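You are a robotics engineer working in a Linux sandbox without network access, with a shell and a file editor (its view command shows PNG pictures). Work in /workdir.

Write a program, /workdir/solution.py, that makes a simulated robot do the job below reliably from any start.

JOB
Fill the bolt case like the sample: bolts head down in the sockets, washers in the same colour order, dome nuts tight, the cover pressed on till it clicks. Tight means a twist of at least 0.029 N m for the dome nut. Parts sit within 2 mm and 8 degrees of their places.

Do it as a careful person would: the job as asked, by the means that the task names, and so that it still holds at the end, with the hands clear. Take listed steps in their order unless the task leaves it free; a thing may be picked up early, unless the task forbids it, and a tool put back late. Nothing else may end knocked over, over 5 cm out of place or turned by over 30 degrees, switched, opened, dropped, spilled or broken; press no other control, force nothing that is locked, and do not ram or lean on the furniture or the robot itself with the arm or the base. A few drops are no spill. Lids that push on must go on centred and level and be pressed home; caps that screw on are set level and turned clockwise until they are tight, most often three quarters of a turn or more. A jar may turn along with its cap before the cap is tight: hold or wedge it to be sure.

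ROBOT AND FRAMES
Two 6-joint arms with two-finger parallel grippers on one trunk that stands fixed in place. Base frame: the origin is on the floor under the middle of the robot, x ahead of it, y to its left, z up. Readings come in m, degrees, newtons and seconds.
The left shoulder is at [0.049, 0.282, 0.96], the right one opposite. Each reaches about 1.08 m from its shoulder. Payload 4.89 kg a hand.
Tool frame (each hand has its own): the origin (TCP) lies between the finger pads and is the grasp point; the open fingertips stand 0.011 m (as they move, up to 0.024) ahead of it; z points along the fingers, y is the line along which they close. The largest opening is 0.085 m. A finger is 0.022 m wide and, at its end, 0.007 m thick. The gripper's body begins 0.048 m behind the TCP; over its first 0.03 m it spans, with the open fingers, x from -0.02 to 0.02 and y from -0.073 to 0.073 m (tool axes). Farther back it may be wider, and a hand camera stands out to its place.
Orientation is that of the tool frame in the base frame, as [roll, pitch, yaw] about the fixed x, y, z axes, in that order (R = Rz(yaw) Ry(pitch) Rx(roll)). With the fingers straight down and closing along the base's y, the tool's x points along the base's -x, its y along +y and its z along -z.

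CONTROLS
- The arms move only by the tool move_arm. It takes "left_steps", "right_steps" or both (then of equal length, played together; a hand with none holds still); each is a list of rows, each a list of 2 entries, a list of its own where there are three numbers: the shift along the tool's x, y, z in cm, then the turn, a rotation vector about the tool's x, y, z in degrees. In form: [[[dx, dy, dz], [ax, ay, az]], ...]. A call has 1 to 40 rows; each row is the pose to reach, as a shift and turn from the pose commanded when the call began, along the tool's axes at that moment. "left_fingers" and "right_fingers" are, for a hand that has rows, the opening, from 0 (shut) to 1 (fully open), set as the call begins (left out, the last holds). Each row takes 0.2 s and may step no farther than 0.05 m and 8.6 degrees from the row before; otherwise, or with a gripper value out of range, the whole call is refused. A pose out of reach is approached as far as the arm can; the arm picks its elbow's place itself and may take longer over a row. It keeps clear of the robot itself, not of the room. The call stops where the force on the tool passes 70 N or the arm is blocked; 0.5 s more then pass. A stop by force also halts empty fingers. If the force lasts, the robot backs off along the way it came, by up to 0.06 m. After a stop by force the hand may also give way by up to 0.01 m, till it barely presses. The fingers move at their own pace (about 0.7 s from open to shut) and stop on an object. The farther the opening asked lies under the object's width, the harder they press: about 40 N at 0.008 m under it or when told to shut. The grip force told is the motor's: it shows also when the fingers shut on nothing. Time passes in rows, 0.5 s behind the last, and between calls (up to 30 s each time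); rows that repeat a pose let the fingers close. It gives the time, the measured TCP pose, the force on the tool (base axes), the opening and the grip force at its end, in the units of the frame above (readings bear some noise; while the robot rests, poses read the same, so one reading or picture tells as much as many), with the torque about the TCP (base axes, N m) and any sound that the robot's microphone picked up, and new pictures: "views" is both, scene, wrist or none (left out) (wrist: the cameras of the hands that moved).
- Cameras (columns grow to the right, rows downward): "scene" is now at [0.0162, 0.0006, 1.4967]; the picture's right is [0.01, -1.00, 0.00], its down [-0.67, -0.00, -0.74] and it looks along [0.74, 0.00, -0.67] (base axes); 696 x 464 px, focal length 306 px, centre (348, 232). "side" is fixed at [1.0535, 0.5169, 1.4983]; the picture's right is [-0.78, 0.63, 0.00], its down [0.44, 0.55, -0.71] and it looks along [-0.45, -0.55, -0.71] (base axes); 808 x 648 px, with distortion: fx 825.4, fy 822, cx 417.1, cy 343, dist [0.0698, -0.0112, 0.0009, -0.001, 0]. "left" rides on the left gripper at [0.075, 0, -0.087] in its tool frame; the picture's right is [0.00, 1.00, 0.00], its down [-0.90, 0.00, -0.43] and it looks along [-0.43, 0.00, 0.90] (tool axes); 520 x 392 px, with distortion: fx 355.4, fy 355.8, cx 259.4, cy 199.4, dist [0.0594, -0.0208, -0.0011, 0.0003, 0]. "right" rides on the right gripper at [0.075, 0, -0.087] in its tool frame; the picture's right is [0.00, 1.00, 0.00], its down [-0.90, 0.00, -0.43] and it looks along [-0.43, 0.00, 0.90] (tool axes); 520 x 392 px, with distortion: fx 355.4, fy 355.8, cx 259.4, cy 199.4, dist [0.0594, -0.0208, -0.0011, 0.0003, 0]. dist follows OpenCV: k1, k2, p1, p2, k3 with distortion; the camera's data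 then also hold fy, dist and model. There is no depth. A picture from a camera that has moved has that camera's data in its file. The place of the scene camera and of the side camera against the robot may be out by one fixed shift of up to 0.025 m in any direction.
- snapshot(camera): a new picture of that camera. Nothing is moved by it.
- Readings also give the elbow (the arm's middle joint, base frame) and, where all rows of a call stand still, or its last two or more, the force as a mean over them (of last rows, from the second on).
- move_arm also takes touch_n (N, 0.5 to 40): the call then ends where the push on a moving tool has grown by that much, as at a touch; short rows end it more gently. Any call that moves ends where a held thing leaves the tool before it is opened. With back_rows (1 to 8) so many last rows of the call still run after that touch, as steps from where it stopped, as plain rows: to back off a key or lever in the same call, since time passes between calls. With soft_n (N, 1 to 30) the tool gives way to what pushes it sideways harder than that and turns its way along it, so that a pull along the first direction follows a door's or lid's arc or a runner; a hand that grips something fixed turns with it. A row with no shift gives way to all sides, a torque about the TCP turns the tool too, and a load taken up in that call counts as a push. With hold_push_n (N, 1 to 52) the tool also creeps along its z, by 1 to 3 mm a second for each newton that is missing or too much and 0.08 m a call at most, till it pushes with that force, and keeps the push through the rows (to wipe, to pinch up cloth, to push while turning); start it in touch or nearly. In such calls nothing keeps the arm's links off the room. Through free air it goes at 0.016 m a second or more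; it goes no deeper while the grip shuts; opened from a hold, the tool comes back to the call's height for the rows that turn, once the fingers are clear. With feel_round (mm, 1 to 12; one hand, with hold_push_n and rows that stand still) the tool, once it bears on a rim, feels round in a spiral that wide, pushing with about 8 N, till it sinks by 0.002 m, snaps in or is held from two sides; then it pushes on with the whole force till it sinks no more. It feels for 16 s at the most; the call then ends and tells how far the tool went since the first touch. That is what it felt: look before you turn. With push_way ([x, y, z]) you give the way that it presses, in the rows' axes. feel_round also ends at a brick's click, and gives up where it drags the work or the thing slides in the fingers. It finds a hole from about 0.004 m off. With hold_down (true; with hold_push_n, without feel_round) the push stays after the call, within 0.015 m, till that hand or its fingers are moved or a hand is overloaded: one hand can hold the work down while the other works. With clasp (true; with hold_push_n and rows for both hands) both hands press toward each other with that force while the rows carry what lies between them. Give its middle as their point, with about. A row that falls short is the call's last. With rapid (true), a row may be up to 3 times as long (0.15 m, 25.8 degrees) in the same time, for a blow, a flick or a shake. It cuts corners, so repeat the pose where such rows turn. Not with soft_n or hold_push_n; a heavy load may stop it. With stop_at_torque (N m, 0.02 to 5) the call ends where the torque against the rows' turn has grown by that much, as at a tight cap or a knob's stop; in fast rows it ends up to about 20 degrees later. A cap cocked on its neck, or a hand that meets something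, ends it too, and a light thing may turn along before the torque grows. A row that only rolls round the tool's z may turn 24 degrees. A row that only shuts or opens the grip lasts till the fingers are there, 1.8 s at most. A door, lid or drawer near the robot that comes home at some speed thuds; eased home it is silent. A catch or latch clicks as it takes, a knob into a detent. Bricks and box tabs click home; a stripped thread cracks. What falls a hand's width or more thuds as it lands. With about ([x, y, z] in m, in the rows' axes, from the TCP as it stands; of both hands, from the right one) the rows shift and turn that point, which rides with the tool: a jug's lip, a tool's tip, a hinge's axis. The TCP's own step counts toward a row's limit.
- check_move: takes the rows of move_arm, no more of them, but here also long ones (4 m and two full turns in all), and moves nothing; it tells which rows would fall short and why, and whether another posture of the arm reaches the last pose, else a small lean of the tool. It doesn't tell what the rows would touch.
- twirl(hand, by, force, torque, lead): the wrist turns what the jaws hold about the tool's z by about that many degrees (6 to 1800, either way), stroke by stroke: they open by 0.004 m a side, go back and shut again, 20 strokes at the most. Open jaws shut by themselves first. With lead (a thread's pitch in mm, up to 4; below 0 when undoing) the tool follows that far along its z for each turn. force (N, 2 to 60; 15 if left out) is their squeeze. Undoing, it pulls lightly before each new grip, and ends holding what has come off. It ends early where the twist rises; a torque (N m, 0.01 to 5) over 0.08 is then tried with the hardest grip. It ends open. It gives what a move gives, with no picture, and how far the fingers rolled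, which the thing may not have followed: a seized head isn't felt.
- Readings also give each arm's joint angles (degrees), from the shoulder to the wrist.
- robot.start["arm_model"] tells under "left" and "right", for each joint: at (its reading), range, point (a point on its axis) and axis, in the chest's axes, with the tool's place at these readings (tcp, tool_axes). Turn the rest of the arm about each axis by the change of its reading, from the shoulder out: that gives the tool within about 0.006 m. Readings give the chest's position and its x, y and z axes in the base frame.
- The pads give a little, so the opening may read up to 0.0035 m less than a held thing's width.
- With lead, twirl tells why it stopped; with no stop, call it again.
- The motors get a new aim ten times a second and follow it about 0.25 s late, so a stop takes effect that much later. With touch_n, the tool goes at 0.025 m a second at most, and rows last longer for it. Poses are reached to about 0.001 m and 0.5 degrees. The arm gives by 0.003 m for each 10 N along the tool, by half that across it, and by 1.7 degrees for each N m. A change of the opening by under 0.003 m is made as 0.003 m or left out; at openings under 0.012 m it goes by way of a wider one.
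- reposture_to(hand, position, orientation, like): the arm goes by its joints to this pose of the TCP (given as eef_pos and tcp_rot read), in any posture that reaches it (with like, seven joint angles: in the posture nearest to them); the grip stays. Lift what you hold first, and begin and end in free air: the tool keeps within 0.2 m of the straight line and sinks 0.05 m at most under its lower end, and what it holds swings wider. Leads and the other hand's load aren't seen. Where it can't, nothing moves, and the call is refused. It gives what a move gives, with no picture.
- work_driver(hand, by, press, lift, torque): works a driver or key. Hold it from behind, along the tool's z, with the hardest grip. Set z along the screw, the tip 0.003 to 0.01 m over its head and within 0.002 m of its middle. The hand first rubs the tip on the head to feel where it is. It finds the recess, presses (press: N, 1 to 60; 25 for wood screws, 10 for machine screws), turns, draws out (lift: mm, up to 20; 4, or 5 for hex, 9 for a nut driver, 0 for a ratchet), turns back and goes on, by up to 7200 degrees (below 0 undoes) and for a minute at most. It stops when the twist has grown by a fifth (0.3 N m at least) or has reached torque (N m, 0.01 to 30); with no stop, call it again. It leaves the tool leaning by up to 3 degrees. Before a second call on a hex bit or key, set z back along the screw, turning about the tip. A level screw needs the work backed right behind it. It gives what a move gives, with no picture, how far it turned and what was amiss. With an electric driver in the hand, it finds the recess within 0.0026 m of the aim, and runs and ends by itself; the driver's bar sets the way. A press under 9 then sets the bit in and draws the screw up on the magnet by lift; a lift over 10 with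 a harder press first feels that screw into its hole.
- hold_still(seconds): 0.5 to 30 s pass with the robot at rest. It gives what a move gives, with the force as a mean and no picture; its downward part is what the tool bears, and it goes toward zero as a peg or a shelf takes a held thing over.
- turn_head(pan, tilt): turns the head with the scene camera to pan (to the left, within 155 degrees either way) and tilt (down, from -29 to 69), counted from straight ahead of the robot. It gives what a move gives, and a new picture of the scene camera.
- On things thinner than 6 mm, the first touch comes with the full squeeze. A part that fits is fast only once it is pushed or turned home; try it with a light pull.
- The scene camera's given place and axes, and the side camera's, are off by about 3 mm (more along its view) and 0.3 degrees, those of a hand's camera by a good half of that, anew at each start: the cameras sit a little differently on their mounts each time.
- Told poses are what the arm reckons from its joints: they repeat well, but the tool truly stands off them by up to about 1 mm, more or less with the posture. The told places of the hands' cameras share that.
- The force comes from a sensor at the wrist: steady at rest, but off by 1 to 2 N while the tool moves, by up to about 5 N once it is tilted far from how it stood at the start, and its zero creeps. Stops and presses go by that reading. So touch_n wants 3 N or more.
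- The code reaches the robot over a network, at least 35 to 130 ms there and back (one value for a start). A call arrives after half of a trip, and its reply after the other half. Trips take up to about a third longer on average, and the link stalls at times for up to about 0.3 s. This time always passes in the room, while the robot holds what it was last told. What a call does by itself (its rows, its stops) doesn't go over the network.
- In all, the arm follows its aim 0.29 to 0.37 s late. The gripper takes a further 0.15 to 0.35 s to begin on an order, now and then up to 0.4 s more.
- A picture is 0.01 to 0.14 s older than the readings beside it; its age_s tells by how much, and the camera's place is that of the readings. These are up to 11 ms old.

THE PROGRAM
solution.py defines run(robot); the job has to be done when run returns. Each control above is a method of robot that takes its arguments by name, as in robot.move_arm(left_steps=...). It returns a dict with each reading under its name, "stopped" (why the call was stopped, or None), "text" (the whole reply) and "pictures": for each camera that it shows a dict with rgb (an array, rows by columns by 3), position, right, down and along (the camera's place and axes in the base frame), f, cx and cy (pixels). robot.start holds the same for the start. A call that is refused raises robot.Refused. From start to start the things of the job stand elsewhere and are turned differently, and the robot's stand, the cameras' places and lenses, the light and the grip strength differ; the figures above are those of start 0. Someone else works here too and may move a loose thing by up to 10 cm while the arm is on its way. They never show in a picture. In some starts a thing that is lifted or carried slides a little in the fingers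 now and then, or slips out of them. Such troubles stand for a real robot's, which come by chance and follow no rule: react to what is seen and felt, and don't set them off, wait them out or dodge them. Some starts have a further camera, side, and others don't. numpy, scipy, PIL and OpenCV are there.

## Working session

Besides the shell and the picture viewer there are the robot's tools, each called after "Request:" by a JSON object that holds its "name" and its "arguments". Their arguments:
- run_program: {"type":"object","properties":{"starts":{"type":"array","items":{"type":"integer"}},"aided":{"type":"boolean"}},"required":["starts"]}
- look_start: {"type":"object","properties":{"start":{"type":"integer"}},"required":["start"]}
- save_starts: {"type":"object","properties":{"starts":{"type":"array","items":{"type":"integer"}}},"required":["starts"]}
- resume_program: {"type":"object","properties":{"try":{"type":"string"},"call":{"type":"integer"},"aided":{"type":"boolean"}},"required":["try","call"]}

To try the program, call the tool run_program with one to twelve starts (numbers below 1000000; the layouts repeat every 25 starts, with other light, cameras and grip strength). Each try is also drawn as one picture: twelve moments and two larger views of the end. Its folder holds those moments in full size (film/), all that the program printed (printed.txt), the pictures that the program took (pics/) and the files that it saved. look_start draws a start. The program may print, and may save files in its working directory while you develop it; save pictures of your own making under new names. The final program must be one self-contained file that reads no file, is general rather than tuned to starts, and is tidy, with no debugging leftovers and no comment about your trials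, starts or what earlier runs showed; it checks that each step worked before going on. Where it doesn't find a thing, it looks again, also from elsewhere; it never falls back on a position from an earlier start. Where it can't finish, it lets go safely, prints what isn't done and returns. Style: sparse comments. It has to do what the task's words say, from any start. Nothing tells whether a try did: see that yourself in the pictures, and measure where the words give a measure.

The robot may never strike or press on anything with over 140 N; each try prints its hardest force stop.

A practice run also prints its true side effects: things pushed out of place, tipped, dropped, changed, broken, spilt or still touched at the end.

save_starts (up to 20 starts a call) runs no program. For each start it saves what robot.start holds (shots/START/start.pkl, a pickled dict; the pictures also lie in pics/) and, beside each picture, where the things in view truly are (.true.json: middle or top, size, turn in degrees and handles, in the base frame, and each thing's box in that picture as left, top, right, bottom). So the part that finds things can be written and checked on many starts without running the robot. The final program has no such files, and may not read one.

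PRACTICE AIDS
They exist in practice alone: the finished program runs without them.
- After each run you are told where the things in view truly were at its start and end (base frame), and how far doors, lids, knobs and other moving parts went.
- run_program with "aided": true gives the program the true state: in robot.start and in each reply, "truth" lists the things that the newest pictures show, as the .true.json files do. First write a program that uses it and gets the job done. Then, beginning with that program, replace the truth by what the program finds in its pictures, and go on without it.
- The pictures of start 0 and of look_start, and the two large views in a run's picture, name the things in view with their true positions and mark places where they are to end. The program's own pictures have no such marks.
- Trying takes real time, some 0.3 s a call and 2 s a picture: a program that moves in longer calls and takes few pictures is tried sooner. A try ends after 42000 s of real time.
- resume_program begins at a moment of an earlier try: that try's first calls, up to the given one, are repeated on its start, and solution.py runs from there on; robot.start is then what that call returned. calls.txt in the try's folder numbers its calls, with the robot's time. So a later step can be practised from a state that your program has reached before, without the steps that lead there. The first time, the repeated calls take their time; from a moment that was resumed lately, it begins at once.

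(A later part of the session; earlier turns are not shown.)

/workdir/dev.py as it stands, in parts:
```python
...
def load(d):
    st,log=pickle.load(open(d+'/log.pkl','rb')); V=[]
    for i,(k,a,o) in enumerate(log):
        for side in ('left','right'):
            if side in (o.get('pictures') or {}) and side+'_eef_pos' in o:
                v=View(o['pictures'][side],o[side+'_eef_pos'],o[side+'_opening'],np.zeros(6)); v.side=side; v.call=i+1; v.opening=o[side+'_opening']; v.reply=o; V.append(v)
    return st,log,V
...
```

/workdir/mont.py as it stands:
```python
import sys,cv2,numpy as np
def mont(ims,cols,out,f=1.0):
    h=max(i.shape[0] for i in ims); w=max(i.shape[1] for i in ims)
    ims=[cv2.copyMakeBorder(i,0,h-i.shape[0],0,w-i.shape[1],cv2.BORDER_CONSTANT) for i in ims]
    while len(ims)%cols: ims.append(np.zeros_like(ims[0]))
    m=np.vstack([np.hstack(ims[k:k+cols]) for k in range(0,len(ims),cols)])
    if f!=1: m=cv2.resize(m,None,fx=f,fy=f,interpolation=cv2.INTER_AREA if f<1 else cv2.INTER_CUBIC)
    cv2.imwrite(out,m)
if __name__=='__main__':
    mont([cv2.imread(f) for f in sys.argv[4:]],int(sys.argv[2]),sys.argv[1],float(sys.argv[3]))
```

Request:
{"name": "run_program", "arguments": {"starts": [35,36,37,38,39,40,41,42,43,44,45,46]}}

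```text
start 35: the program ran to its end; ended at 1162 s after 441 calls; force stops 0; side effects: none; picture: runs/035_start35/film.png
truly, at the start (base frame, m): short plate bolt middle [0.817, 0.185, 0.808], turned 120.0 degrees; blue trim washer middle [0.749, 0.212, 0.803], turned 38.0 degrees; short plate bolt middle [0.796, 0.27, 0.808], turned 62.0 degrees; red trim washer middle [0.743, 0.254, 0.803], turned 18.0 degrees; short plate bolt middle [0.82, 0.238, 0.808], turned 21.0 degrees; purple trim washer middle [0.746, 0.307, 0.803], turned -140.0 degrees; short plate bolt middle [0.864, -0.079, 0.808], turned 35.0 degrees; green trim washer middle [0.864, 0.243, 0.803], turned -15.0 degrees; dome nut middle [0.758, -0.123, 0.806], turned -11.0 degrees; dome nut middle [0.909, -0.109, 0.806], turned -113.0 degrees; dome nut middle [0.874, 0.168, 0.806], turned -13.0 degrees; dome nut middle [0.673, -0.143, 0.806], turned -59.0 degrees; clear case cover middle [0.703, 0.043, 0.817], turned -84.0 degrees; bolt case tray middle [0.8, 0.045, 0.81], turned -90.0 degrees; cardboard offcut middle [0.975, 0.3, 0.801], turned -80.0 degrees; finished sample middle [0.895, 0.045, 0.834], turned -90.0 degrees
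truly, at the end (base frame, m): short plate bolt middle [0.8, 0.026, 0.821], turned -34.0 degrees; blue trim washer middle [0.8, 0.102, 0.82], turned -84.0 degrees; short plate bolt middle [0.801, -0.012, 0.821], turned -92.0 degrees; red trim washer middle [0.801, 0.065, 0.82], turned -162.0 degrees; short plate bolt middle [0.8, 0.064, 0.821], turned -94.0 degrees; purple trim washer middle [0.8, 0.026, 0.82], turned 79.0 degrees; short plate bolt middle [0.8, 0.102, 0.821], turned -93.0 degrees; green trim washer middle [0.8, -0.012, 0.82], turned -160.0 degrees; dome nut middle [0.8, 0.026, 0.829], turned -148.0 degrees; dome nut middle [0.8, 0.064, 0.829], turned 106.0 degrees; dome nut middle [0.8, 0.102, 0.829], turned -132.0 degrees; dome nut middle [0.801, -0.012, 0.829], turned 171.0 degrees; clear case cover middle [0.8, 0.045, 0.824], turned -90.0 degrees
truly, parts that move: parcel scale tare button slides from 0 (shut) to 2 (open) mm: -0 at the start, -0 to -0 on the way, -0 at the end
The case is filled and closed.

start 36: the program ran to its end; ended at 1115 s after 484 calls; force stops 0; side effects: none; picture: runs/035_start36/film.png
truly, at the start (base frame, m): short plate bolt middle [0.887, 0.308, 0.808], turned -84.0 degrees; blue trim washer middle [0.9, 0.197, 0.803], turned -72.0 degrees; short plate bolt middle [0.939, 0.197, 0.808], turned -108.0 degrees; red trim washer middle [0.777, 0.232, 0.803], turned -128.0 degrees; short plate bolt middle [0.873, 0.276, 0.808], turned -9.0 degrees; purple trim washer middle [0.803, 0.16, 0.803], turned 71.0 degrees; short plate bolt middle [0.817, 0.202, 0.808], turned 31.0 degrees; green trim washer middle [0.836, 0.247, 0.803], turned 61.0 degrees; dome nut middle [0.783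, -0.172, 0.806], turned 14.0 degrees; dome nut middle [0.967, -0.112, 0.806], turned -152.0 degrees; dome nut middle [0.861, 0.211, 0.806], turned 173.0 degrees; dome nut middle [0.9, -0.13, 0.806], turned 24.0 degrees; clear case cover middle [0.811, 0.045, 0.817], turned -90.0 degrees; bolt case tray middle [0.9, 0.045, 0.81], turned -90.0 degrees
truly, at the end (base frame, m): short plate bolt middle [0.9, 0.026, 0.821], turned -32.0 degrees; blue trim washer middle [0.9, 0.101, 0.82], turned 165.0 degrees; short plate bolt middle [0.9, 0.102, 0.821], turned 147.0 degrees; red trim washer middle [0.9, 0.063, 0.82], turned 97.0 degrees; short plate bolt middle [0.9, 0.064, 0.821], turned -153.0 degrees; purple trim washer middle [0.9, 0.026, 0.82], turned -180.0 degrees; short plate bolt middle [0.9, -0.012, 0.821], turned 147.0 degrees; green trim washer middle [0.9, -0.012, 0.82], turned 172.0 degrees; dome nut middle [0.9, -0.012, 0.829], turned 157.0 degrees; dome nut middle [0.9, 0.102, 0.829], turned 80.0 degrees; dome nut middle [0.9, 0.026, 0.829], turned -143.0 degrees; dome nut middle [0.9, 0.064, 0.829], turned -90.0 degrees; clear case cover middle [0.9, 0.045, 0.824], turned -90.0 degrees
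truly, parts that move: parcel scale tare button slides from 0 (shut) to 2 (open) mm: -0 at the start, -0 to -0 on the way, -0 at the end
The case is filled and closed.

start 37: the program ran to its end; ended at 1072 s after 472 calls; force stops 0; side effects: none; picture: runs/035_start37/film.png
truly, at the start (base frame, m): short plate bolt middle [0.753, 0.045, 0.808], turned -176.0 degrees; blue trim washer middle [0.813, -0.137, 0.803], turned -128.0 degrees; short plate bolt middle [0.901, 0.16, 0.808], turned 78.0 degrees; red trim washer middle [0.951, 0.287, 0.803], turned 132.0 degrees; short plate bolt middle [0.769, -0.047, 0.808], turned -162.0 degrees; purple trim washer middle [0.877, 0.292, 0.803], turned 97.0 degrees; short plate bolt middle [0.88, 0.206, 0.808], turned 26.0 degrees; green trim washer middle [0.731, 0.205, 0.803], turned 71.0 degrees; dome nut middle [0.782, -0.008, 0.806], turned 41.0 degrees; dome nut middle [0.731, 0.014, 0.806], turned 73.0 degrees; dome nut middle [0.767, -0.102, 0.806], turned 63.0 degrees; dome nut middle [0.855, -0.149, 0.806], turned -115.0 degrees; clear case cover middle [0.805, 0.32, 0.817], turned -101.0 degrees; bolt case tray middle [0.85, 0.045, 0.81], turned -90.0 degrees
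truly, at the end (base frame, m): short plate bolt middle [0.85, 0.064, 0.821], turned 28.0 degrees; blue trim washer middle [0.851, 0.103, 0.82], turned -47.0 degrees; short plate bolt middle [0.85, 0.102, 0.821], turned 147.0 degrees; red trim washer middle [0.85, 0.064, 0.82], turned 1.0 degrees; short plate bolt middle [0.85, -0.012, 0.821], turned 28.0 degrees; purple trim washer middle [0.85, 0.026, 0.82], turned -38.0 degrees; short plate bolt middle [0.85, 0.026, 0.821], turned -93.0 degrees; green trim washer middle [0.851, -0.012, 0.82], turned -110.0 degrees; dome nut middle [0.85, 0.064, 0.829], turned -71.0 degrees; dome nut middle [0.85, 0.026, 0.829], turned -70.0 degrees; dome nut middle [0.85, -0.012, 0.829], turned -130.0 degrees; dome nut middle [0.85, 0.102, 0.829], turned -85.0 degrees; clear case cover middle [0.85, 0.045, 0.824], turned -90.0 degrees
truly, parts that move: parcel scale tare button slides from 0 (shut) to 2 (open) mm: -0 at the start, -0 to -0 on the way, -0 at the end; navy box lid turns from 0 (shut) to 150 (open) degrees: -0 at the start, -0 to -0 on the way, -0 at the end
The case is filled and closed.

start 38: the program ran to its end; ended at 1112 s after 437 calls; force stops 0; side effects: none; picture: runs/035_start38/film.png
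truly, at the start (base frame, m): short plate bolt middle [0.805, 0.246, 0.808], turned 135.0 degrees; blue trim washer middle [0.783, 0.134, 0.803], turned -154.0 degrees; short plate bolt middle [0.853, -0.249, 0.808], turned 125.0 degrees; red trim washer middle [0.82, 0.182, 0.803], turned -92.0 degrees; short plate bolt middle [0.721, -0.06, 0.808], turned -137.0 degrees; purple trim washer middle [0.909, 0.196, 0.803], turned 71.0 degrees; short plate bolt middle [0.879, 0.156, 0.808], turned -44.0 degrees; green trim washer middle [0.968, 0.097, 0.803], turned -19.0 degrees; dome nut middle [0.732, -0.021, 0.806], turned 0.0 degrees; dome nut middle [0.783, -0.093, 0.806], turned -114.0 degrees; dome nut middle [0.774, -0.305, 0.806], turned 103.0 degrees; dome nut middle [0.764, -0.227, 0.806], turned 69.0 degrees; clear case cover middle [0.848, 0.053, 0.817], turned 20.0 degrees; bolt case tray middle [0.85, -0.105, 0.81], turned -90.0 degrees; finished sample middle [0.945, -0.105, 0.834], turned -90.0 degrees
truly, at the end (base frame, m): short plate bolt middle [0.85, -0.049, 0.821], turned -33.0 degrees; blue trim washer middle [0.851, -0.048, 0.82], turned 67.0 degrees; short plate bolt middle [0.85, -0.125, 0.821], turned 25.0 degrees; red trim washer middle [0.85, -0.086, 0.82], turned 129.0 degrees; short plate bolt middle [0.85, -0.163, 0.821], turned 88.0 degrees; purple trim washer middle [0.851, -0.124, 0.82], turned -71.0 degrees; short plate bolt middle [0.85, -0.087, 0.821], turned -154.0 degrees; green trim washer middle [0.851, -0.163, 0.82], turned -170.0 degrees; dome nut middle [0.85, -0.163, 0.829], turned -144.0 degrees; dome nut middle [0.85, -0.125, 0.829], turned 107.0 degrees; dome nut middle [0.85, -0.049, 0.829], turned -41.0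 degrees; dome nut middle [0.85, -0.087, 0.829], turned -44.0 degrees; clear case cover middle [0.85, -0.106, 0.824], turned 90.0 degrees
truly, parts that move: parcel scale tare button slides from 0 (shut) to 2 (open) mm: -0 at the start, -0 to -0 on the way, -0 at the end; navy box lid turns from 0 (shut) to 150 (open) degrees: -0 at the start, -0 to -0 on the way, -0 at the end
The case is filled and closed.

start 39: the program ran to its end; ended at 1230 s after 476 calls; force stops 0; side effects: none; picture: runs/035_start39/film.png
truly, at the start (base frame, m): short plate bolt middle [0.727, 0.263, 0.808], turned 143.0 degrees; blue trim washer middle [0.673, 0.19, 0.803], turned 129.0 degrees; short plate bolt middle [0.824, 0.122, 0.808], turned 135.0 degrees; red trim washer middle [0.813, 0.2, 0.803], turned -162.0 degrees; short plate bolt middle [0.623, -0.005, 0.808], turned -56.0 degrees; purple trim washer middle [0.682, 0.282, 0.803], turned -19.0 degrees; short plate bolt middle [0.805, -0.174, 0.808], turned -170.0 degrees; green trim washer middle [0.76, 0.208, 0.803], turned -177.0 degrees; dome nut middle [0.678, -0.236, 0.806], turned -137.0 degrees; dome nut middle [0.605, -0.145, 0.806], turned -78.0 degrees; dome nut middle [0.617, -0.078, 0.806], turned -171.0 degrees; dome nut middle [0.742, -0.172, 0.806], turned -113.0 degrees; clear case cover middle [0.67, -0.12, 0.817], turned 94.0 degrees; bolt case tray middle [0.75, -0.005, 0.81], turned -90.0 degrees
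truly, at the end (base frame, m): short plate bolt middle [0.75, -0.024, 0.821], turned -33.0 degrees; blue trim washer middle [0.75, 0.052, 0.82], turned 4.0 degrees; red trim washer middle [0.75, 0.014, 0.82], turned 80.0 degrees; short plate bolt middle [0.75, 0.014, 0.821], turned -153.0 degrees; purple trim washer middle [0.751, -0.025, 0.82], turned 143.0 degrees; short plate bolt middle [0.75, -0.062, 0.821], turned 28.0 degrees; green trim washer middle [0.75, -0.062, 0.82], turned -10.0 degrees; dome nut middle [0.75, 0.014, 0.829], turned 74.0 degrees; dome nut middle [0.75, -0.062, 0.829], turned 87.0 degrees; dome nut middle [0.75, 0.051, 0.829], turned 44.0 degrees; dome nut middle [0.75, -0.024, 0.829], turned 41.0 degrees; clear case cover middle [0.75, -0.006, 0.824], turned 90.0 degrees
truly, parts that move: parcel scale tare button slides from 0 (shut) to 2 (open) mm: -0 at the start, -0 to -0 on the way, -0 at the end
The case is filled and closed.

start 40: the program ran to its end; ended at 1468 s after 543 calls; force stops 0; side effects: none; picture: runs/035_start40/film.png
truly, at the start (base frame, m): short plate bolt middle [0.699, 0.096, 0.808], turned -157.0 degrees; blue trim washer middle [0.726, 0.053, 0.803], turned -157.0 degrees; short plate bolt middle [0.842, 0.068, 0.808], turned -116.0 degrees; red trim washer middle [0.681, -0.256, 0.803], turned -74.0 degrees; short plate bolt middle [0.809, 0.044, 0.808], turned -157.0 degrees; purple trim washer middle [0.744, 0.197, 0.803], turned -129.0 degrees; short plate bolt middle [0.679, 0.058, 0.808], turned -47.0 degrees; green trim washer middle [0.632, 0.11, 0.803], turned -56.0 degrees; dome nut middle [0.627, -0.267, 0.806], turned -91.0 degrees; dome nut middle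 [0.782, -0.351, 0.806], turned -80.0 degrees; dome nut middle [0.646, 0.03, 0.806], turned -106.0 degrees; dome nut middle [0.615, -0.109, 0.806], turned -33.0 degrees; clear case cover middle [0.668, -0.077, 0.817], turned -87.0 degrees; bolt case tray middle [0.75, -0.105, 0.81], turned -90.0 degrees
truly, at the end (base frame, m): short plate bolt middle [0.75, -0.162, 0.821], turned 87.0 degrees; blue trim washer middle [0.749, -0.048, 0.82], turned 6.0 degrees; short plate bolt middle [0.75, -0.124, 0.821], turned 27.0 degrees; red trim washer middle [0.75, -0.085, 0.82], turned 179.0 degrees; short plate bolt middle [0.75, -0.048, 0.821], turned -33.0 degrees; purple trim washer middle [0.749, -0.124, 0.82], turned 30.0 degrees; short plate bolt middle [0.75, -0.086, 0.821], turned -153.0 degrees; green trim washer middle [0.749, -0.162, 0.82], turned 162.0 degrees; dome nut middle [0.75, -0.162, 0.829], turned 134.0 degrees; dome nut middle [0.75, -0.124, 0.829], turned 72.0 degrees; dome nut middle [0.75, -0.048, 0.829], turned 106.0 degrees; dome nut middle [0.75, -0.086, 0.829], turned -161.0 degrees; clear case cover middle [0.75, -0.105, 0.824], turned -90.0 degrees
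truly, parts that move: parcel scale tare button slides from 0 (shut) to 2 (open) mm: -0 at the start, -0 to -0 on the way, -0 at the end; navy box lid turns from 0 (shut) to 150 (open) degrees: -0 at the start, -0 to -0 on the way, -0 at the end
The case is filled and closed.

start 41: the program ran to its end; ended at 1473 s after 543 calls; force stops 0; side effects: none; picture: runs/035_start41/film.png
truly, at the start (base frame, m): short plate bolt middle [0.911, 0.19, 0.808], turned -94.0 degrees; blue trim washer middle [0.828, 0.235, 0.803], turned 81.0 degrees; short plate bolt middle [0.896, 0.316, 0.808], turned -26.0 degrees; red trim washer middle [0.771, 0.398, 0.803], turned 50.0 degrees; short plate bolt middle [0.847, -0.006, 0.808], turned 161.0 degrees; purple trim washer middle [0.68, 0.271, 0.803], turned 20.0 degrees; short plate bolt middle [0.906, -0.081, 0.808], turned 97.0 degrees; green trim washer middle [0.84, 0.179, 0.803], turned -135.0 degrees; dome nut middle [0.792, 0.245, 0.806], turned 65.0 degrees; dome nut middle [0.848, -0.111, 0.806], turned 4.0 degrees; dome nut middle [0.719, -0.111, 0.806], turned -50.0 degrees; dome nut middle [0.869, -0.19, 0.806], turned 21.0 degrees; clear case cover middle [0.694, 0.063, 0.817], turned -83.0 degrees; bolt case tray middle [0.8, 0.045, 0.81], turned -90.0 degrees; finished sample middle [0.895, 0.045, 0.834], turned -90.0 degrees
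truly, at the end (base frame, m): short plate bolt middle [0.8, 0.063, 0.821], turned 27.0 degrees; blue trim washer middle [0.8, 0.101, 0.82], turned -55.0 degrees; short plate bolt middle [0.8, -0.012, 0.821], turned 146.0 degrees; red trim washer middle [0.8, 0.063, 0.82], turned -90.0 degrees; short plate bolt middle [0.8, 0.025, 0.821], turned -32.0 degrees; purple trim washer middle [0.8, 0.026, 0.82], turned -173.0 degrees; short plate bolt middle [0.8, 0.102, 0.821], turned 27.0 degrees; green trim washer middle [0.8, -0.012, 0.82], turned 85.0 degrees; dome nut middle [0.8, 0.063, 0.829], turned -75.0 degrees; dome nut middle [0.8, 0.102, 0.829], turned -122.0 degrees; dome nut middle [0.8, -0.012, 0.829], turned 100.0 degrees; dome nut middle [0.8, 0.025, 0.829], turned -150.0 degrees; clear case cover middle [0.8, 0.045, 0.824], turned -90.0 degrees
truly, parts that move: parcel scale tare button slides from 0 (shut) to 2 (open) mm: -0 at the start, -0 to -0 on the way, -0 at the end; navy box lid turns from 0 (shut) to 150 (open) degrees: -0 at the start, -0 to -0 on the way, -0 at the end
The case is filled and closed.

start 42: the program ran to its end; ended at 1120 s after 447 calls; force stops 0; side effects: none; picture: runs/035_start42/film.png
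truly, at the start (base frame, m): short plate bolt middle [0.896, 0.433, 0.808], turned -64.0 degrees; blue trim washer middle [0.934, 0.371, 0.803], turned -179.0 degrees; short plate bolt middle [1.003, 0.212, 0.808], turned -118.0 degrees; red trim washer middle [0.818, 0.25, 0.803], turned -108.0 degrees; short plate bolt middle [0.967, 0.285, 0.808], turned -158.0 degrees; purple trim washer middle [0.887, 0.307, 0.803], turned 67.0 degrees; short plate bolt middle [0.776, 0.255, 0.808], turned 141.0 degrees; green trim washer middle [0.897, 0.247, 0.803], turned 70.0 degrees; dome nut middle [0.927, -0.041, 0.806], turned 51.0 degrees; dome nut middle [0.847, -0.039, 0.806], turned 10.0 degrees; dome nut middle [0.83, -0.079, 0.806], turned 124.0 degrees; dome nut middle [0.979, -0.031, 0.806], turned 53.0 degrees; clear case cover middle [0.818, 0.08, 0.817], turned -92.0 degrees
truly, at the end (base frame, m): short plate bolt middle [0.9, 0.038, 0.821], turned -33.0 degrees; blue trim washer middle [0.9, 0.151, 0.82], turned 56.0 degrees; short plate bolt middle [0.9, 0.152, 0.821], turned 146.0 degrees; red trim washer middle [0.899, 0.114, 0.82], turned 114.0 degrees; short plate bolt middle [0.9, 0.076, 0.821], turned 86.0 degrees; purple trim washer middle [0.9, 0.076, 0.82], turned -63.0 degrees; short plate bolt middle [0.9, 0.114, 0.821], turned 27.0 degrees; green trim washer middle [0.9, 0.038, 0.82], turned 120.0 degrees; dome nut middle [0.9, 0.114, 0.829], turned -47.0 degrees; dome nut middle [0.9, 0.076, 0.829], turned -42.0 degrees; dome nut middle [0.9, 0.038, 0.829], turned -144.0 degrees; dome nut middle [0.9, 0.152, 0.829], turned -119.0 degrees; clear case cover middle [0.9, 0.095, 0.824], turned -90.0 degrees
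truly, parts that move: parcel scale tare button slides from 0 (shut) to 2 (open) mm: -0 at the start, -0 to -0 on the way, -0 at the end; navy box lid turns from 0 (shut) to 150 (open) degrees: -0 at the start, -0 to -0 on the way, -0 at the end
The case is filled and closed.

start 43: the program ran to its end; ended at 1136 s after 469 calls; force stops 0; side effects: none; picture: runs/035_start43/film.png
truly, at the start (base frame, m): short plate bolt middle [0.926, 0.059, 0.808], turned 179.0 degrees; blue trim washer middle [0.907, 0.096, 0.803], turned 92.0 degrees; short plate bolt middle [0.775, -0.187, 0.808], turned -85.0 degrees; red trim washer middle [0.868, 0.204, 0.803], turned 137.0 degrees; short plate bolt middle [0.953, -0.245, 0.808], turned -141.0 degrees; purple trim washer middle [0.938, 0.157, 0.803], turned -84.0 degrees; short plate bolt middle [0.871, 0.167, 0.808], turned 40.0 degrees; green trim washer middle [0.894, 0.057, 0.803], turned -167.0 degrees; dome nut middle [0.808, -0.197, 0.806], turned 123.0 degrees; dome nut middle [0.836, -0.159, 0.806], turned -22.0 degrees; dome nut middle [0.824, -0.231, 0.806], turned -106.0 degrees; dome nut middle [0.885, -0.244, 0.806], turned 98.0 degrees; clear case cover middle [0.82, -0.029, 0.817], turned 87.0 degrees
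truly, at the end (base frame, m): short plate bolt middle [0.9, -0.048, 0.821], turned -33.0 degrees; blue trim washer middle [0.9, -0.049, 0.82], turned -91.0 degrees; short plate bolt middle [0.9, -0.162, 0.821], turned 87.0 degrees; red trim washer middle [0.901, -0.086, 0.82], turned -57.0 degrees; short plate bolt middle [0.9, -0.124, 0.821], turned 27.0 degrees; purple trim washer middle [0.901, -0.124, 0.82], turned 95.0 degrees; short plate bolt middle [0.9, -0.086, 0.821], turned -153.0 degrees; green trim washer middle [0.9, -0.162, 0.82], turned -26.0 degrees; dome nut middle [0.9, -0.124, 0.829], turned -90.0 degrees; dome nut middle [0.9, -0.086, 0.829], turned 122.0 degrees; dome nut middle [0.9, -0.048, 0.829], turned 137.0 degrees; dome nut middle [0.9, -0.162, 0.829], turned -101.0 degrees; clear case cover middle [0.9, -0.105, 0.824], turned 90.0 degrees
truly, parts that move: parcel scale tare button slides from 0 (shut) to 2 (open) mm: -0 at the start, -0 to -0 on the way, -0 at the end; navy box lid turns from 0 (shut) to 150 (open) degrees: -0 at the start, -0 to -0 on the way, -0 at the end
The case is filled and closed.

start 44: the program ran to its end; ended at 1080 s after 441 calls; force stops 0; side effects: none; picture: runs/035_start44/film.png
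truly, at the start (base frame, m): short plate bolt middle [0.792, 0.124, 0.808], turned 142.0 degrees; blue trim washer middle [0.748, 0.123, 0.803], turned 81.0 degrees; short plate bolt middle [0.668, 0.137, 0.808], turned -132.0 degrees; red trim washer middle [0.609, -0.074, 0.803], turned 144.0 degrees; short plate bolt middle [0.711, -0.214, 0.808], turned 125.0 degrees; purple trim washer middle [0.838, 0.096, 0.803], turned 146.0 degrees; short plate bolt middle [0.816, 0.162, 0.808], turned -10.0 degrees; green trim washer middle [0.689, 0.088, 0.803], turned 93.0 degrees; dome nut middle [0.761, -0.237, 0.806], turned -129.0 degrees; dome nut middle [0.717, -0.271, 0.806], turned 167.0 degrees; dome nut middle [0.802, -0.271, 0.806], turned -137.0 degrees; dome nut middle [0.812, -0.195, 0.806], turned 148.0 degrees; clear case cover middle [0.666, -0.055, 0.817], turned -91.0 degrees; cardboard offcut middle [0.925, 0.2, 0.801], turned -80.0 degrees; navy box lid middle [0.949, 0.432, 0.839], turned to -0.0 degrees (shut 0.0, open 150.0); navy box middle [0.951, 0.432, 0.82], turned -88.0 degrees
truly, at the end (base frame, m): short plate bolt middle [0.75, 0.002, 0.821], turned -33.0 degrees; blue trim washer middle [0.751, 0.002, 0.82], turned -94.0 degrees; short plate bolt middle [0.75, -0.112, 0.821], turned 27.0 degrees; red trim washer middle [0.75, -0.036, 0.82], turned -40.0 degrees; short plate bolt middle [0.75, -0.036, 0.821], turned -32.0 degrees; purple trim washer middle [0.751, -0.073, 0.82], turned -6.0 degrees; short plate bolt middle [0.75, -0.074, 0.821], turned -153.0 degrees; green trim washer middle [0.75, -0.112, 0.82], turned -110.0 degrees; dome nut middle [0.75, -0.036, 0.829], turned 28.0 degrees; dome nut middle [0.75, -0.074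, 0.829], turned 14.0 degrees; dome nut middle [0.75, -0.112, 0.829], turned 9.0 degrees; dome nut middle [0.75, 0.002, 0.829], turned -77.0 degrees; clear case cover middle [0.75, -0.055, 0.824], turned -90.0 degrees
truly, parts that move: navy box lid turns from 0 (shut) to 150 (open) degrees: -0 at the start, -0 to -0 on the way, -0 at the end; parcel scale tare button slides from 0 (shut) to 2 (open) mm: -0 at the start, -0 to -0 on the way, -0 at the end
The case is filled and closed.

start 45: the program ran to its end; ended at 1082 s after 458 calls; force stops 0; side effects: none; picture: runs/035_start45/film.png
truly, at the start (base frame, m): short plate bolt middle [0.797, 0.201, 0.808], turned -97.0 degrees; blue trim washer middle [0.966, 0.177, 0.803], turned -173.0 degrees; short plate bolt middle [0.919, 0.18, 0.808], turned -32.0 degrees; red trim washer middle [0.873, 0.281, 0.803], turned -175.0 degrees; short plate bolt middle [0.811, 0.25, 0.808], turned -80.0 degrees; purple trim washer middle [0.865, 0.321, 0.803], turned -13.0 degrees; short plate bolt middle [0.958, 0.246, 0.808], turned -74.0 degrees; green trim washer middle [0.816, 0.34, 0.803], turned -122.0 degrees; dome nut middle [0.781, -0.06, 0.806], turned 84.0 degrees; dome nut middle [0.853, -0.116, 0.806], turned -103.0 degrees; dome nut middle [0.888, -0.094, 0.806], turned -74.0 degrees; dome nut middle [0.913, -0.137, 0.806], turned 105.0 degrees; clear case cover middle [0.813, 0.072, 0.817], turned -97.0 degrees
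truly, at the end (base frame, m): short plate bolt middle [0.9, 0.064, 0.821], turned 26.0 degrees; blue trim washer middle [0.9, 0.102, 0.82], turned -106.0 degrees; short plate bolt middle [0.9, 0.102, 0.821], turned 26.0 degrees; red trim washer middle [0.899, 0.064, 0.82], turned -63.0 degrees; short plate bolt middle [0.9, -0.012, 0.821], turned 88.0 degrees; purple trim washer middle [0.9, 0.026, 0.82], turned -142.0 degrees; short plate bolt middle [0.9, 0.026, 0.821], turned 147.0 degrees; green trim washer middle [0.899, -0.012, 0.82], turned 46.0 degrees; dome nut middle [0.9, 0.026, 0.829], turned -28.0 degrees; dome nut middle [0.9, -0.012, 0.829], turned 95.0 degrees; dome nut middle [0.9, 0.064, 0.829], turned 73.0 degrees; dome nut middle [0.9, 0.102, 0.829], turned -167.0 degrees; clear case cover middle [0.9, 0.045, 0.824], turned -90.0 degrees
truly, parts that move: parcel scale tare button slides from 0 (shut) to 2 (open) mm: -0 at the start, -0 to -0 on the way, -0 at the end
The case is filled and closed.

start 46: the program ran to its end; ended at 1128 s after 444 calls; force stops 0; side effects: none; picture: runs/035_start46/film.png
truly, at the start (base frame, m): short plate bolt middle [0.863, -0.121, 0.808], turned 99.0 degrees; blue trim washer middle [0.946, 0.23, 0.803], turned -136.0 degrees; short plate bolt middle [0.915, -0.107, 0.808], turned 9.0 degrees; red trim washer middle [0.947, 0.187, 0.803], turned -147.0 degrees; short plate bolt middle [0.933, 0.313, 0.808], turned 133.0 degrees; purple trim washer middle [0.807, 0.242, 0.803], turned 16.0 degrees; short plate bolt middle [0.807, 0.157, 0.808], turned -108.0 degrees; green trim washer middle [0.846, 0.157, 0.803], turned -27.0 degrees; dome nut middle [0.896,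 -0.142, 0.806], turned 23.0 degrees; dome nut middle [0.772, -0.14, 0.806], turned -95.0 degrees; dome nut middle [0.985, 0.156, 0.806], turned 8.0 degrees; dome nut middle [0.84, -0.077, 0.806], turned -120.0 degrees; clear case cover middle [0.811, 0.045, 0.817], turned -90.0 degrees
truly, at the end (base frame, m): short plate bolt middle [0.9, 0.102, 0.821], turned 26.0 degrees; blue trim washer middle [0.9, 0.102, 0.82], turned 83.0 degrees; short plate bolt middle [0.9, -0.012, 0.821], turned -93.0 degrees; red trim washer middle [0.9, 0.063, 0.82], turned 89.0 degrees; short plate bolt middle [0.9, 0.026, 0.821], turned -93.0 degrees; purple trim washer middle [0.9, 0.026, 0.82], turned -162.0 degrees; short plate bolt middle [0.9, 0.064, 0.821], turned -153.0 degrees; green trim washer middle [0.9, -0.012, 0.82], turned -102.0 degrees; dome nut middle [0.9, 0.064, 0.829], turned -82.0 degrees; dome nut middle [0.9, 0.026, 0.829], turned 93.0 degrees; dome nut middle [0.9, 0.102, 0.829], turned -76.0 degrees; dome nut middle [0.9, -0.012, 0.829], turned 139.0 degrees; clear case cover middle [0.9, 0.045, 0.824], turned -90.0 degrees
truly, parts that move: parcel scale tare button slides from 0 (shut) to 2 (open) mm: -0 at the start, -0 to -0 on the way, -0 at the end
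The case is filled and closed.
```

```bash
cd /workdir && ls runs/035_start39 | head; ls runs/035_start39/pics | grep png | tr '\n' ' ' | cut -c1-900; echo; sed -n '1,3p;100,104p' runs/035_start39/calls.txt | cut -c1-400
```

```text
calls.txt
film
film.png
pics
printed.txt
solution.py
000_left.png 000_right.png 000_scene.png 000_side.png 002_right.png 004_right.png 005_right.png 007_right.png 009_right.png 011_right.png 012_right.png 014_right.png 015_right.png 017_right.png 018_right.png 025_left.png 027_left.png 029_left.png 031_left.png 032_left.png 034_left.png 035_left.png 037_left.png 038_left.png 046_right.png 047_right.png 049_right.png 050_right.png 054_right.png 055_right.png 069_right.png 071_left.png 075_left.png 076_left.png 088_right.png 091_left.png 095_left.png 096_left.png 108_right.png 111_left.png 114_left.png 115_left.png 116_left.png 119_right.png 122_left.png 125_left.png 126_left.png 146_right.png 149_left.png 152_left.png 153_left.png 161_left.png 163_right.png 166_left.png 169_left.png 170_left.png 182_left.png 185_right.png 187_left.png 190_left.png 191_left.png 197_left.png 199_right.png 202_left.png 205_left.png 206_left.png 207_left.png 20

1 2.5 s move_arm
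2 5.2 s move_arm
3 7.0 s move_arm
100 298.1 s move_arm
101 299.2 s move_arm
102 300.0 s move_arm
103 301.1 s move_arm
104 302.0 s move_arm
```

View /workdir/runs/035_start39/film.png

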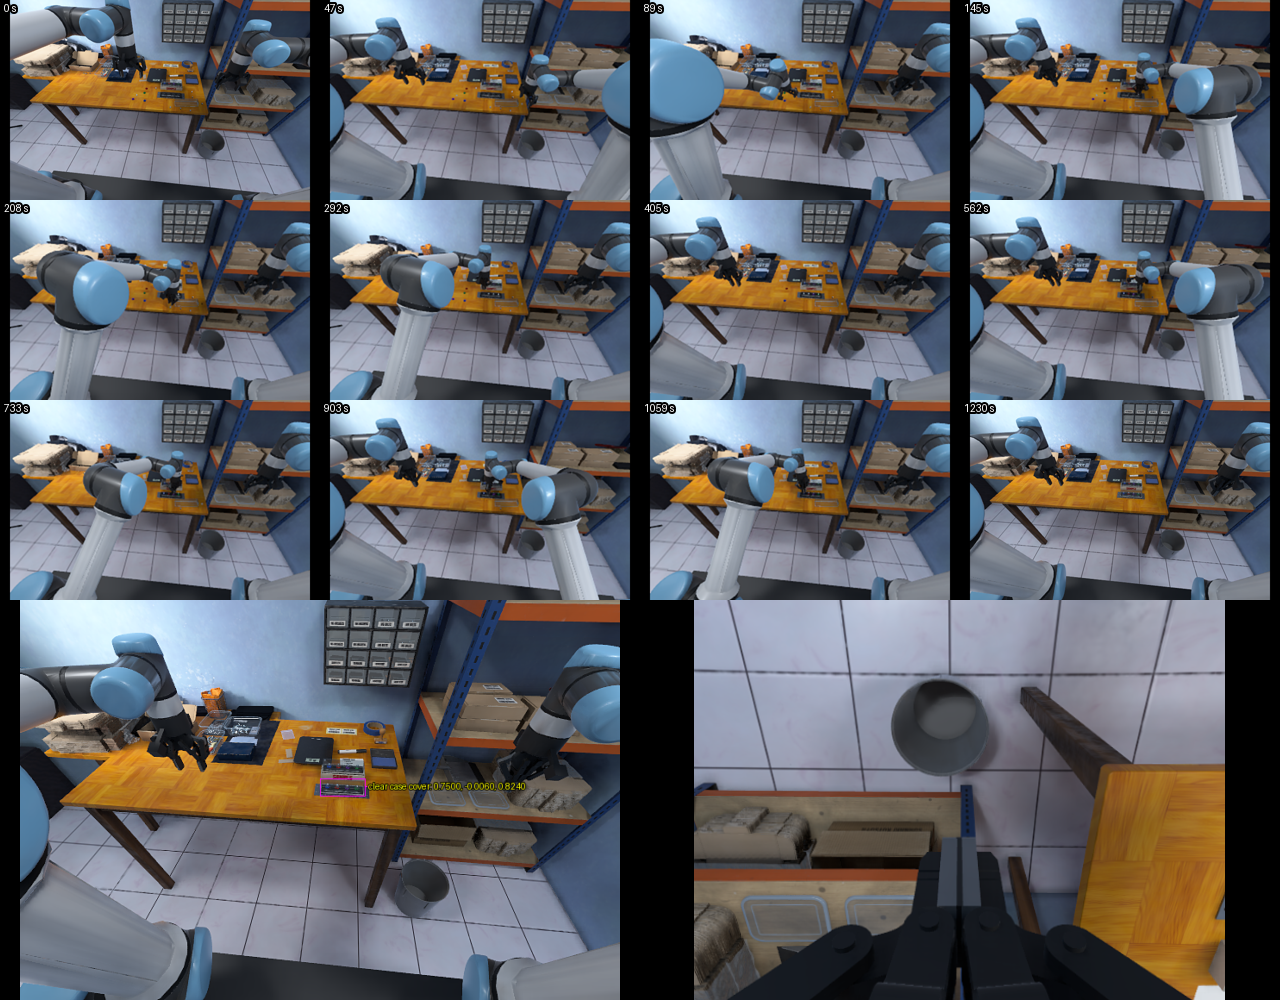

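```bash
cd /workdir && ls runs/035_start39/pics | grep png | tail -42 | tr '\n' ' '; cat runs/035_start39/pics/146_right.json | tr -d ' \n' | cut -c1-400; python - <<'E'
import cv2,glob,json,numpy as np
from mont import mont
ref=np.array(json.load(open('runs/035_start39/pics/146_right.json'))['position'])
fs=[f for f in sorted(glob.glob('runs/035_start39/pics/*_right.json')) if np.linalg.norm(np.array(json.load(open(f))['position'])-ref)<0.004]
print([f[-14:-11] for f in fs])
ims=[]
for f in [fs[4],fs[8],fs[-2],fs[-1]]:
    im=cv2.imread(f[:-4]+'png'); cv2.putText(im,f[-14:-11],(5,20),0,0.6,(0,255,255),2); ims.append(im)
mont(ims,2,'v/a.png',1)
E
```

```text
212_left.png 215_left.png 216_left.png 222_left.png 224_right.png 225_right.png 228_right.png 229_right.png 277_right.png 282_right.png 287_right.png 292_right.png 298_right.png 304_right.png 306_left.png 310_left.png 311_left.png 349_left.png 354_left.png 359_left.png 365_left.png 370_left.png 377_right.png 378_right.png 382_right.png 383_right.png 421_right.png 426_right.png 431_right.png 436_right.png 442_right.png 444_left.png 448_left.png 449_left.png 486_left.png 492_left.png 497_left.png 502_left.png 509_right.png 511_left.png 515_left.png 516_left.png {"position":[0.6903,-0.0049,1.0469],"right":[0.0027,1.0,0.001],"down":[0.9024,-0.0028,0.4309],"along":[0.4309,-0.0002,-0.9024],"f":355.4,"cx":259.4,"cy":199.4,"fy":355.8,"dist":[0.0594,-0.0208,-0.0011,0.0003,0],"model":"radial","age_s":0.111}
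['049', '069', '088', '108', '119', '146', '163', '185', '199', '209', '224', '304', '377', '442', '509']
```

View /workdir/v/a.png

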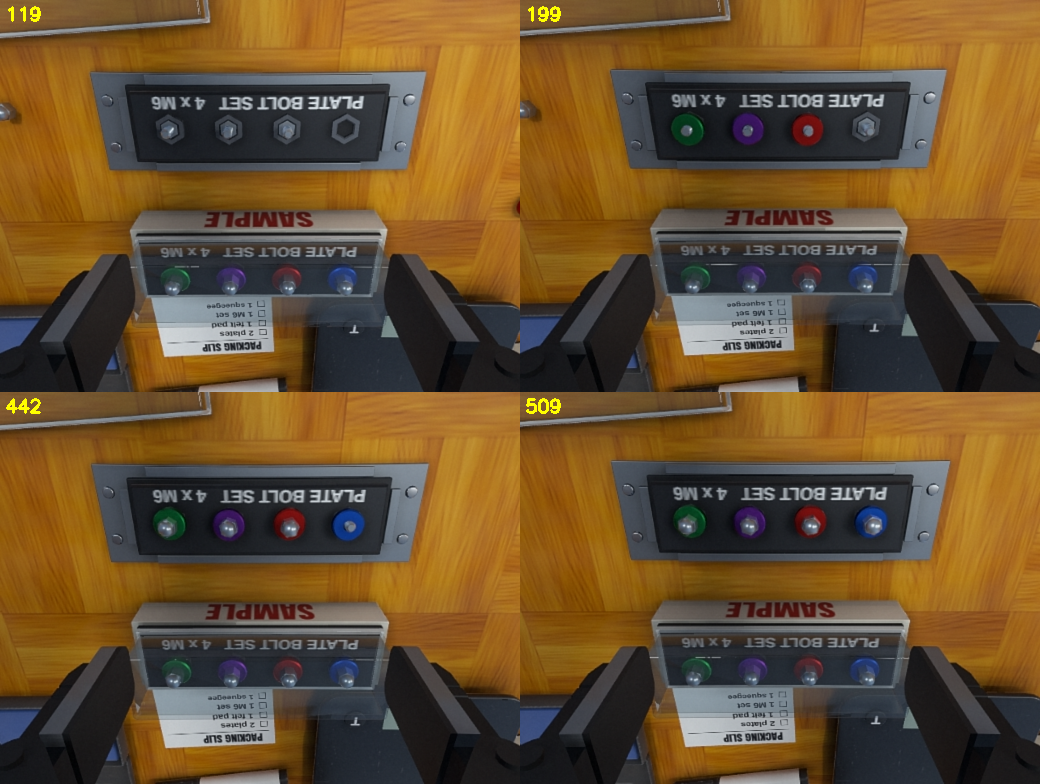

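```bash
cd /workdir && cat > t24.py <<'E'
import glob,json,numpy as np,sys,collections
CA=np.array([0.075,0,-0.087])
from scipy.spatial.transform import Rotation as R
AX=R.from_euler("xyz",[-25.5,0,90],degrees=True).as_matrix()
for d in sorted(glob.glob('runs/%s_start*/'%sys.argv[1])):
    P=[]
    for f in sorted(glob.glob(d+'pics/*.json')):
        n=f.split('/')[-1]
        if n.startswith('000') or 'true' in n: continue
        j=json.load(open(f)); T=np.array([j['right'],j['down'],j['along']]).T@AX.T
        P.append((n[:5],np.array(j['position'])-T@CA))
    hi=[p for n,p in P if p[2]>0.93]
    ref=max(hi,key=lambda p:sum(np.linalg.norm(p-q)<0.004 for q in hi))
    s='';started=False
    for n,p in P:
        if np.linalg.norm(p-ref)<0.004: s+=' '+n[:3]+':'; started=True
        elif started:
            over=abs(p[0]-ref[0]+0.015)<0.045 and abs(p[1]-ref[1])<0.08
            s+='S' if p[2]>0.92 else 'g' if p[2]<0.838 else 't' if p[2]<0.856 else 'l' if p[2]<0.878 else 'b'
    print(d[-3:-1],s)
E
python t24.py 035
```

```text
35  046:lgb 072:lgb 092:lgb 111:lgb 130:lgbb 144:lgbb 159:lgbS 167:lgbb 182:lgbb 198:lgbtttt 266:lgbtttt 337:lgbtttt 405:llgbtttt 473:Sgb
36  046:lgb 063:lgb 085:lgb 106:lgb 129:lgbb 142:lgbb 163:lgbb 175:lgbb 187:lgbttltttt 276:lgbtttttt 353:lgbttllltll 445:Slglgbtttt 523:Stb
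37  046:lgb 071:lgb 088:lgb 104:lgb 125:lgbb 145:lgbb 161:lgbb 182:lgbb 199:lgbttttt 273:lgbtttt 343:lgbtttt 409:lgbtttllltttt 509:SSStb
38  047:lgb 074:lgb 100:lgb 119:lgb 138:lgbb 153:lgbb 170:lgbb 187:lgbb 206:lgbtttt 273:lgbtttt 341:lgbtttt 409:Slgbtttt 475:Sgb
39  049:lgb 069:lgb 088:lgb 108:lgbS 119:lgb 146:lgbb 163:lgbb 185:lgbb 199:lgbS 209:lgbb 224:lgbttttt 304:lgbttttt 377:lgbtttt 442:lgbtttt 509:Sgb
40  063:lgb 084:lgbSSS 098:tSlgb 129:lgb 149:Slglglgb 193:lgbb 211:lgbb 227:lgbb 247:lgbb 259:lgbtttt 325:lgbttttt 395:lgbtttt 459:lgbttttt 535:SgbSgb
41  054:lgb 072:lgb 088:tSlgbS 113:lgb 128:Slgb 152:SlgS 168:Slglglgblgb 225:lgbb 238:lgbb 252:lgbb 268:lgbb 280:lgbttttt 352:lgbttttt 432:lgbtttt 505:lgbtttt 579:Sgb
42  046:lgb 070:lgb 092:lgb 111:lgb 130:lgbb 147:lgbb 161:lgbb 174:lgbb 190:lgbtttttt 269:lgbtttt 336:lgbtttt 402:SlSlglgbtttt 486:Stb
43  048:lgb 070:lgb 089:lgb 115:lgb 140:lgbb 155:Slglgbb 183:lgbb 200:lgbb 217:lgbttttt 289:lgbttttt 362:lgbttttt 434:Slgbttttt 507:Sgb
44  047:lgb 070:lgb 090:lgb 106:lgb 125:lgbb 138:lgbb 157:lgbb 172:lgbb 184:lgbttttt 259:lgbtttt 330:lgbttttt 404:lgbttttt 474:Sgb
45  046:lgb 064:lgb 083:lgb 100:lgb 125:lgbb 138:lgbb 151:lgbb 163:lgbb 180:lgbttttt 256:lgbtttt 328:lgbtttttt 411:lgbttltlttt 496:Stb
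46  046:lgb 076:lgb 093:lgb 110:lgb 126:lgbb 147:lSlgbb 162:lgbb 174:lgbb 189:lgbtttt 259:lgbttttt 333:lgbtttt 398:Slglgbtttt 482:Stb
```

```bash
cd /workdir && python - <<'E'
import cv2,glob,numpy as np
from mont import mont
ims=[]
for s,a,b in [(35,162,167),(39,114,116),(39,205,207),(40,88,104),(40,536,560),(41,76,200),(46,148,153)]:
    for f in sorted(glob.glob('runs/035_start%d/pics/*.png'%s)):
        n=int(f.split('/')[-1][:3])
        if a<=n<=b:
            im=cv2.resize(cv2.imread(f)[40:340,100:420],(224,210),interpolation=cv2.INTER_AREA); cv2.putText(im,'%d:%d'%(s,n),(3,14),0,0.45,(0,255,255),1); ims.append(im)
print(len(ims)); mont(ims,8,'v/a.png',1)
E
```

```text
52
```

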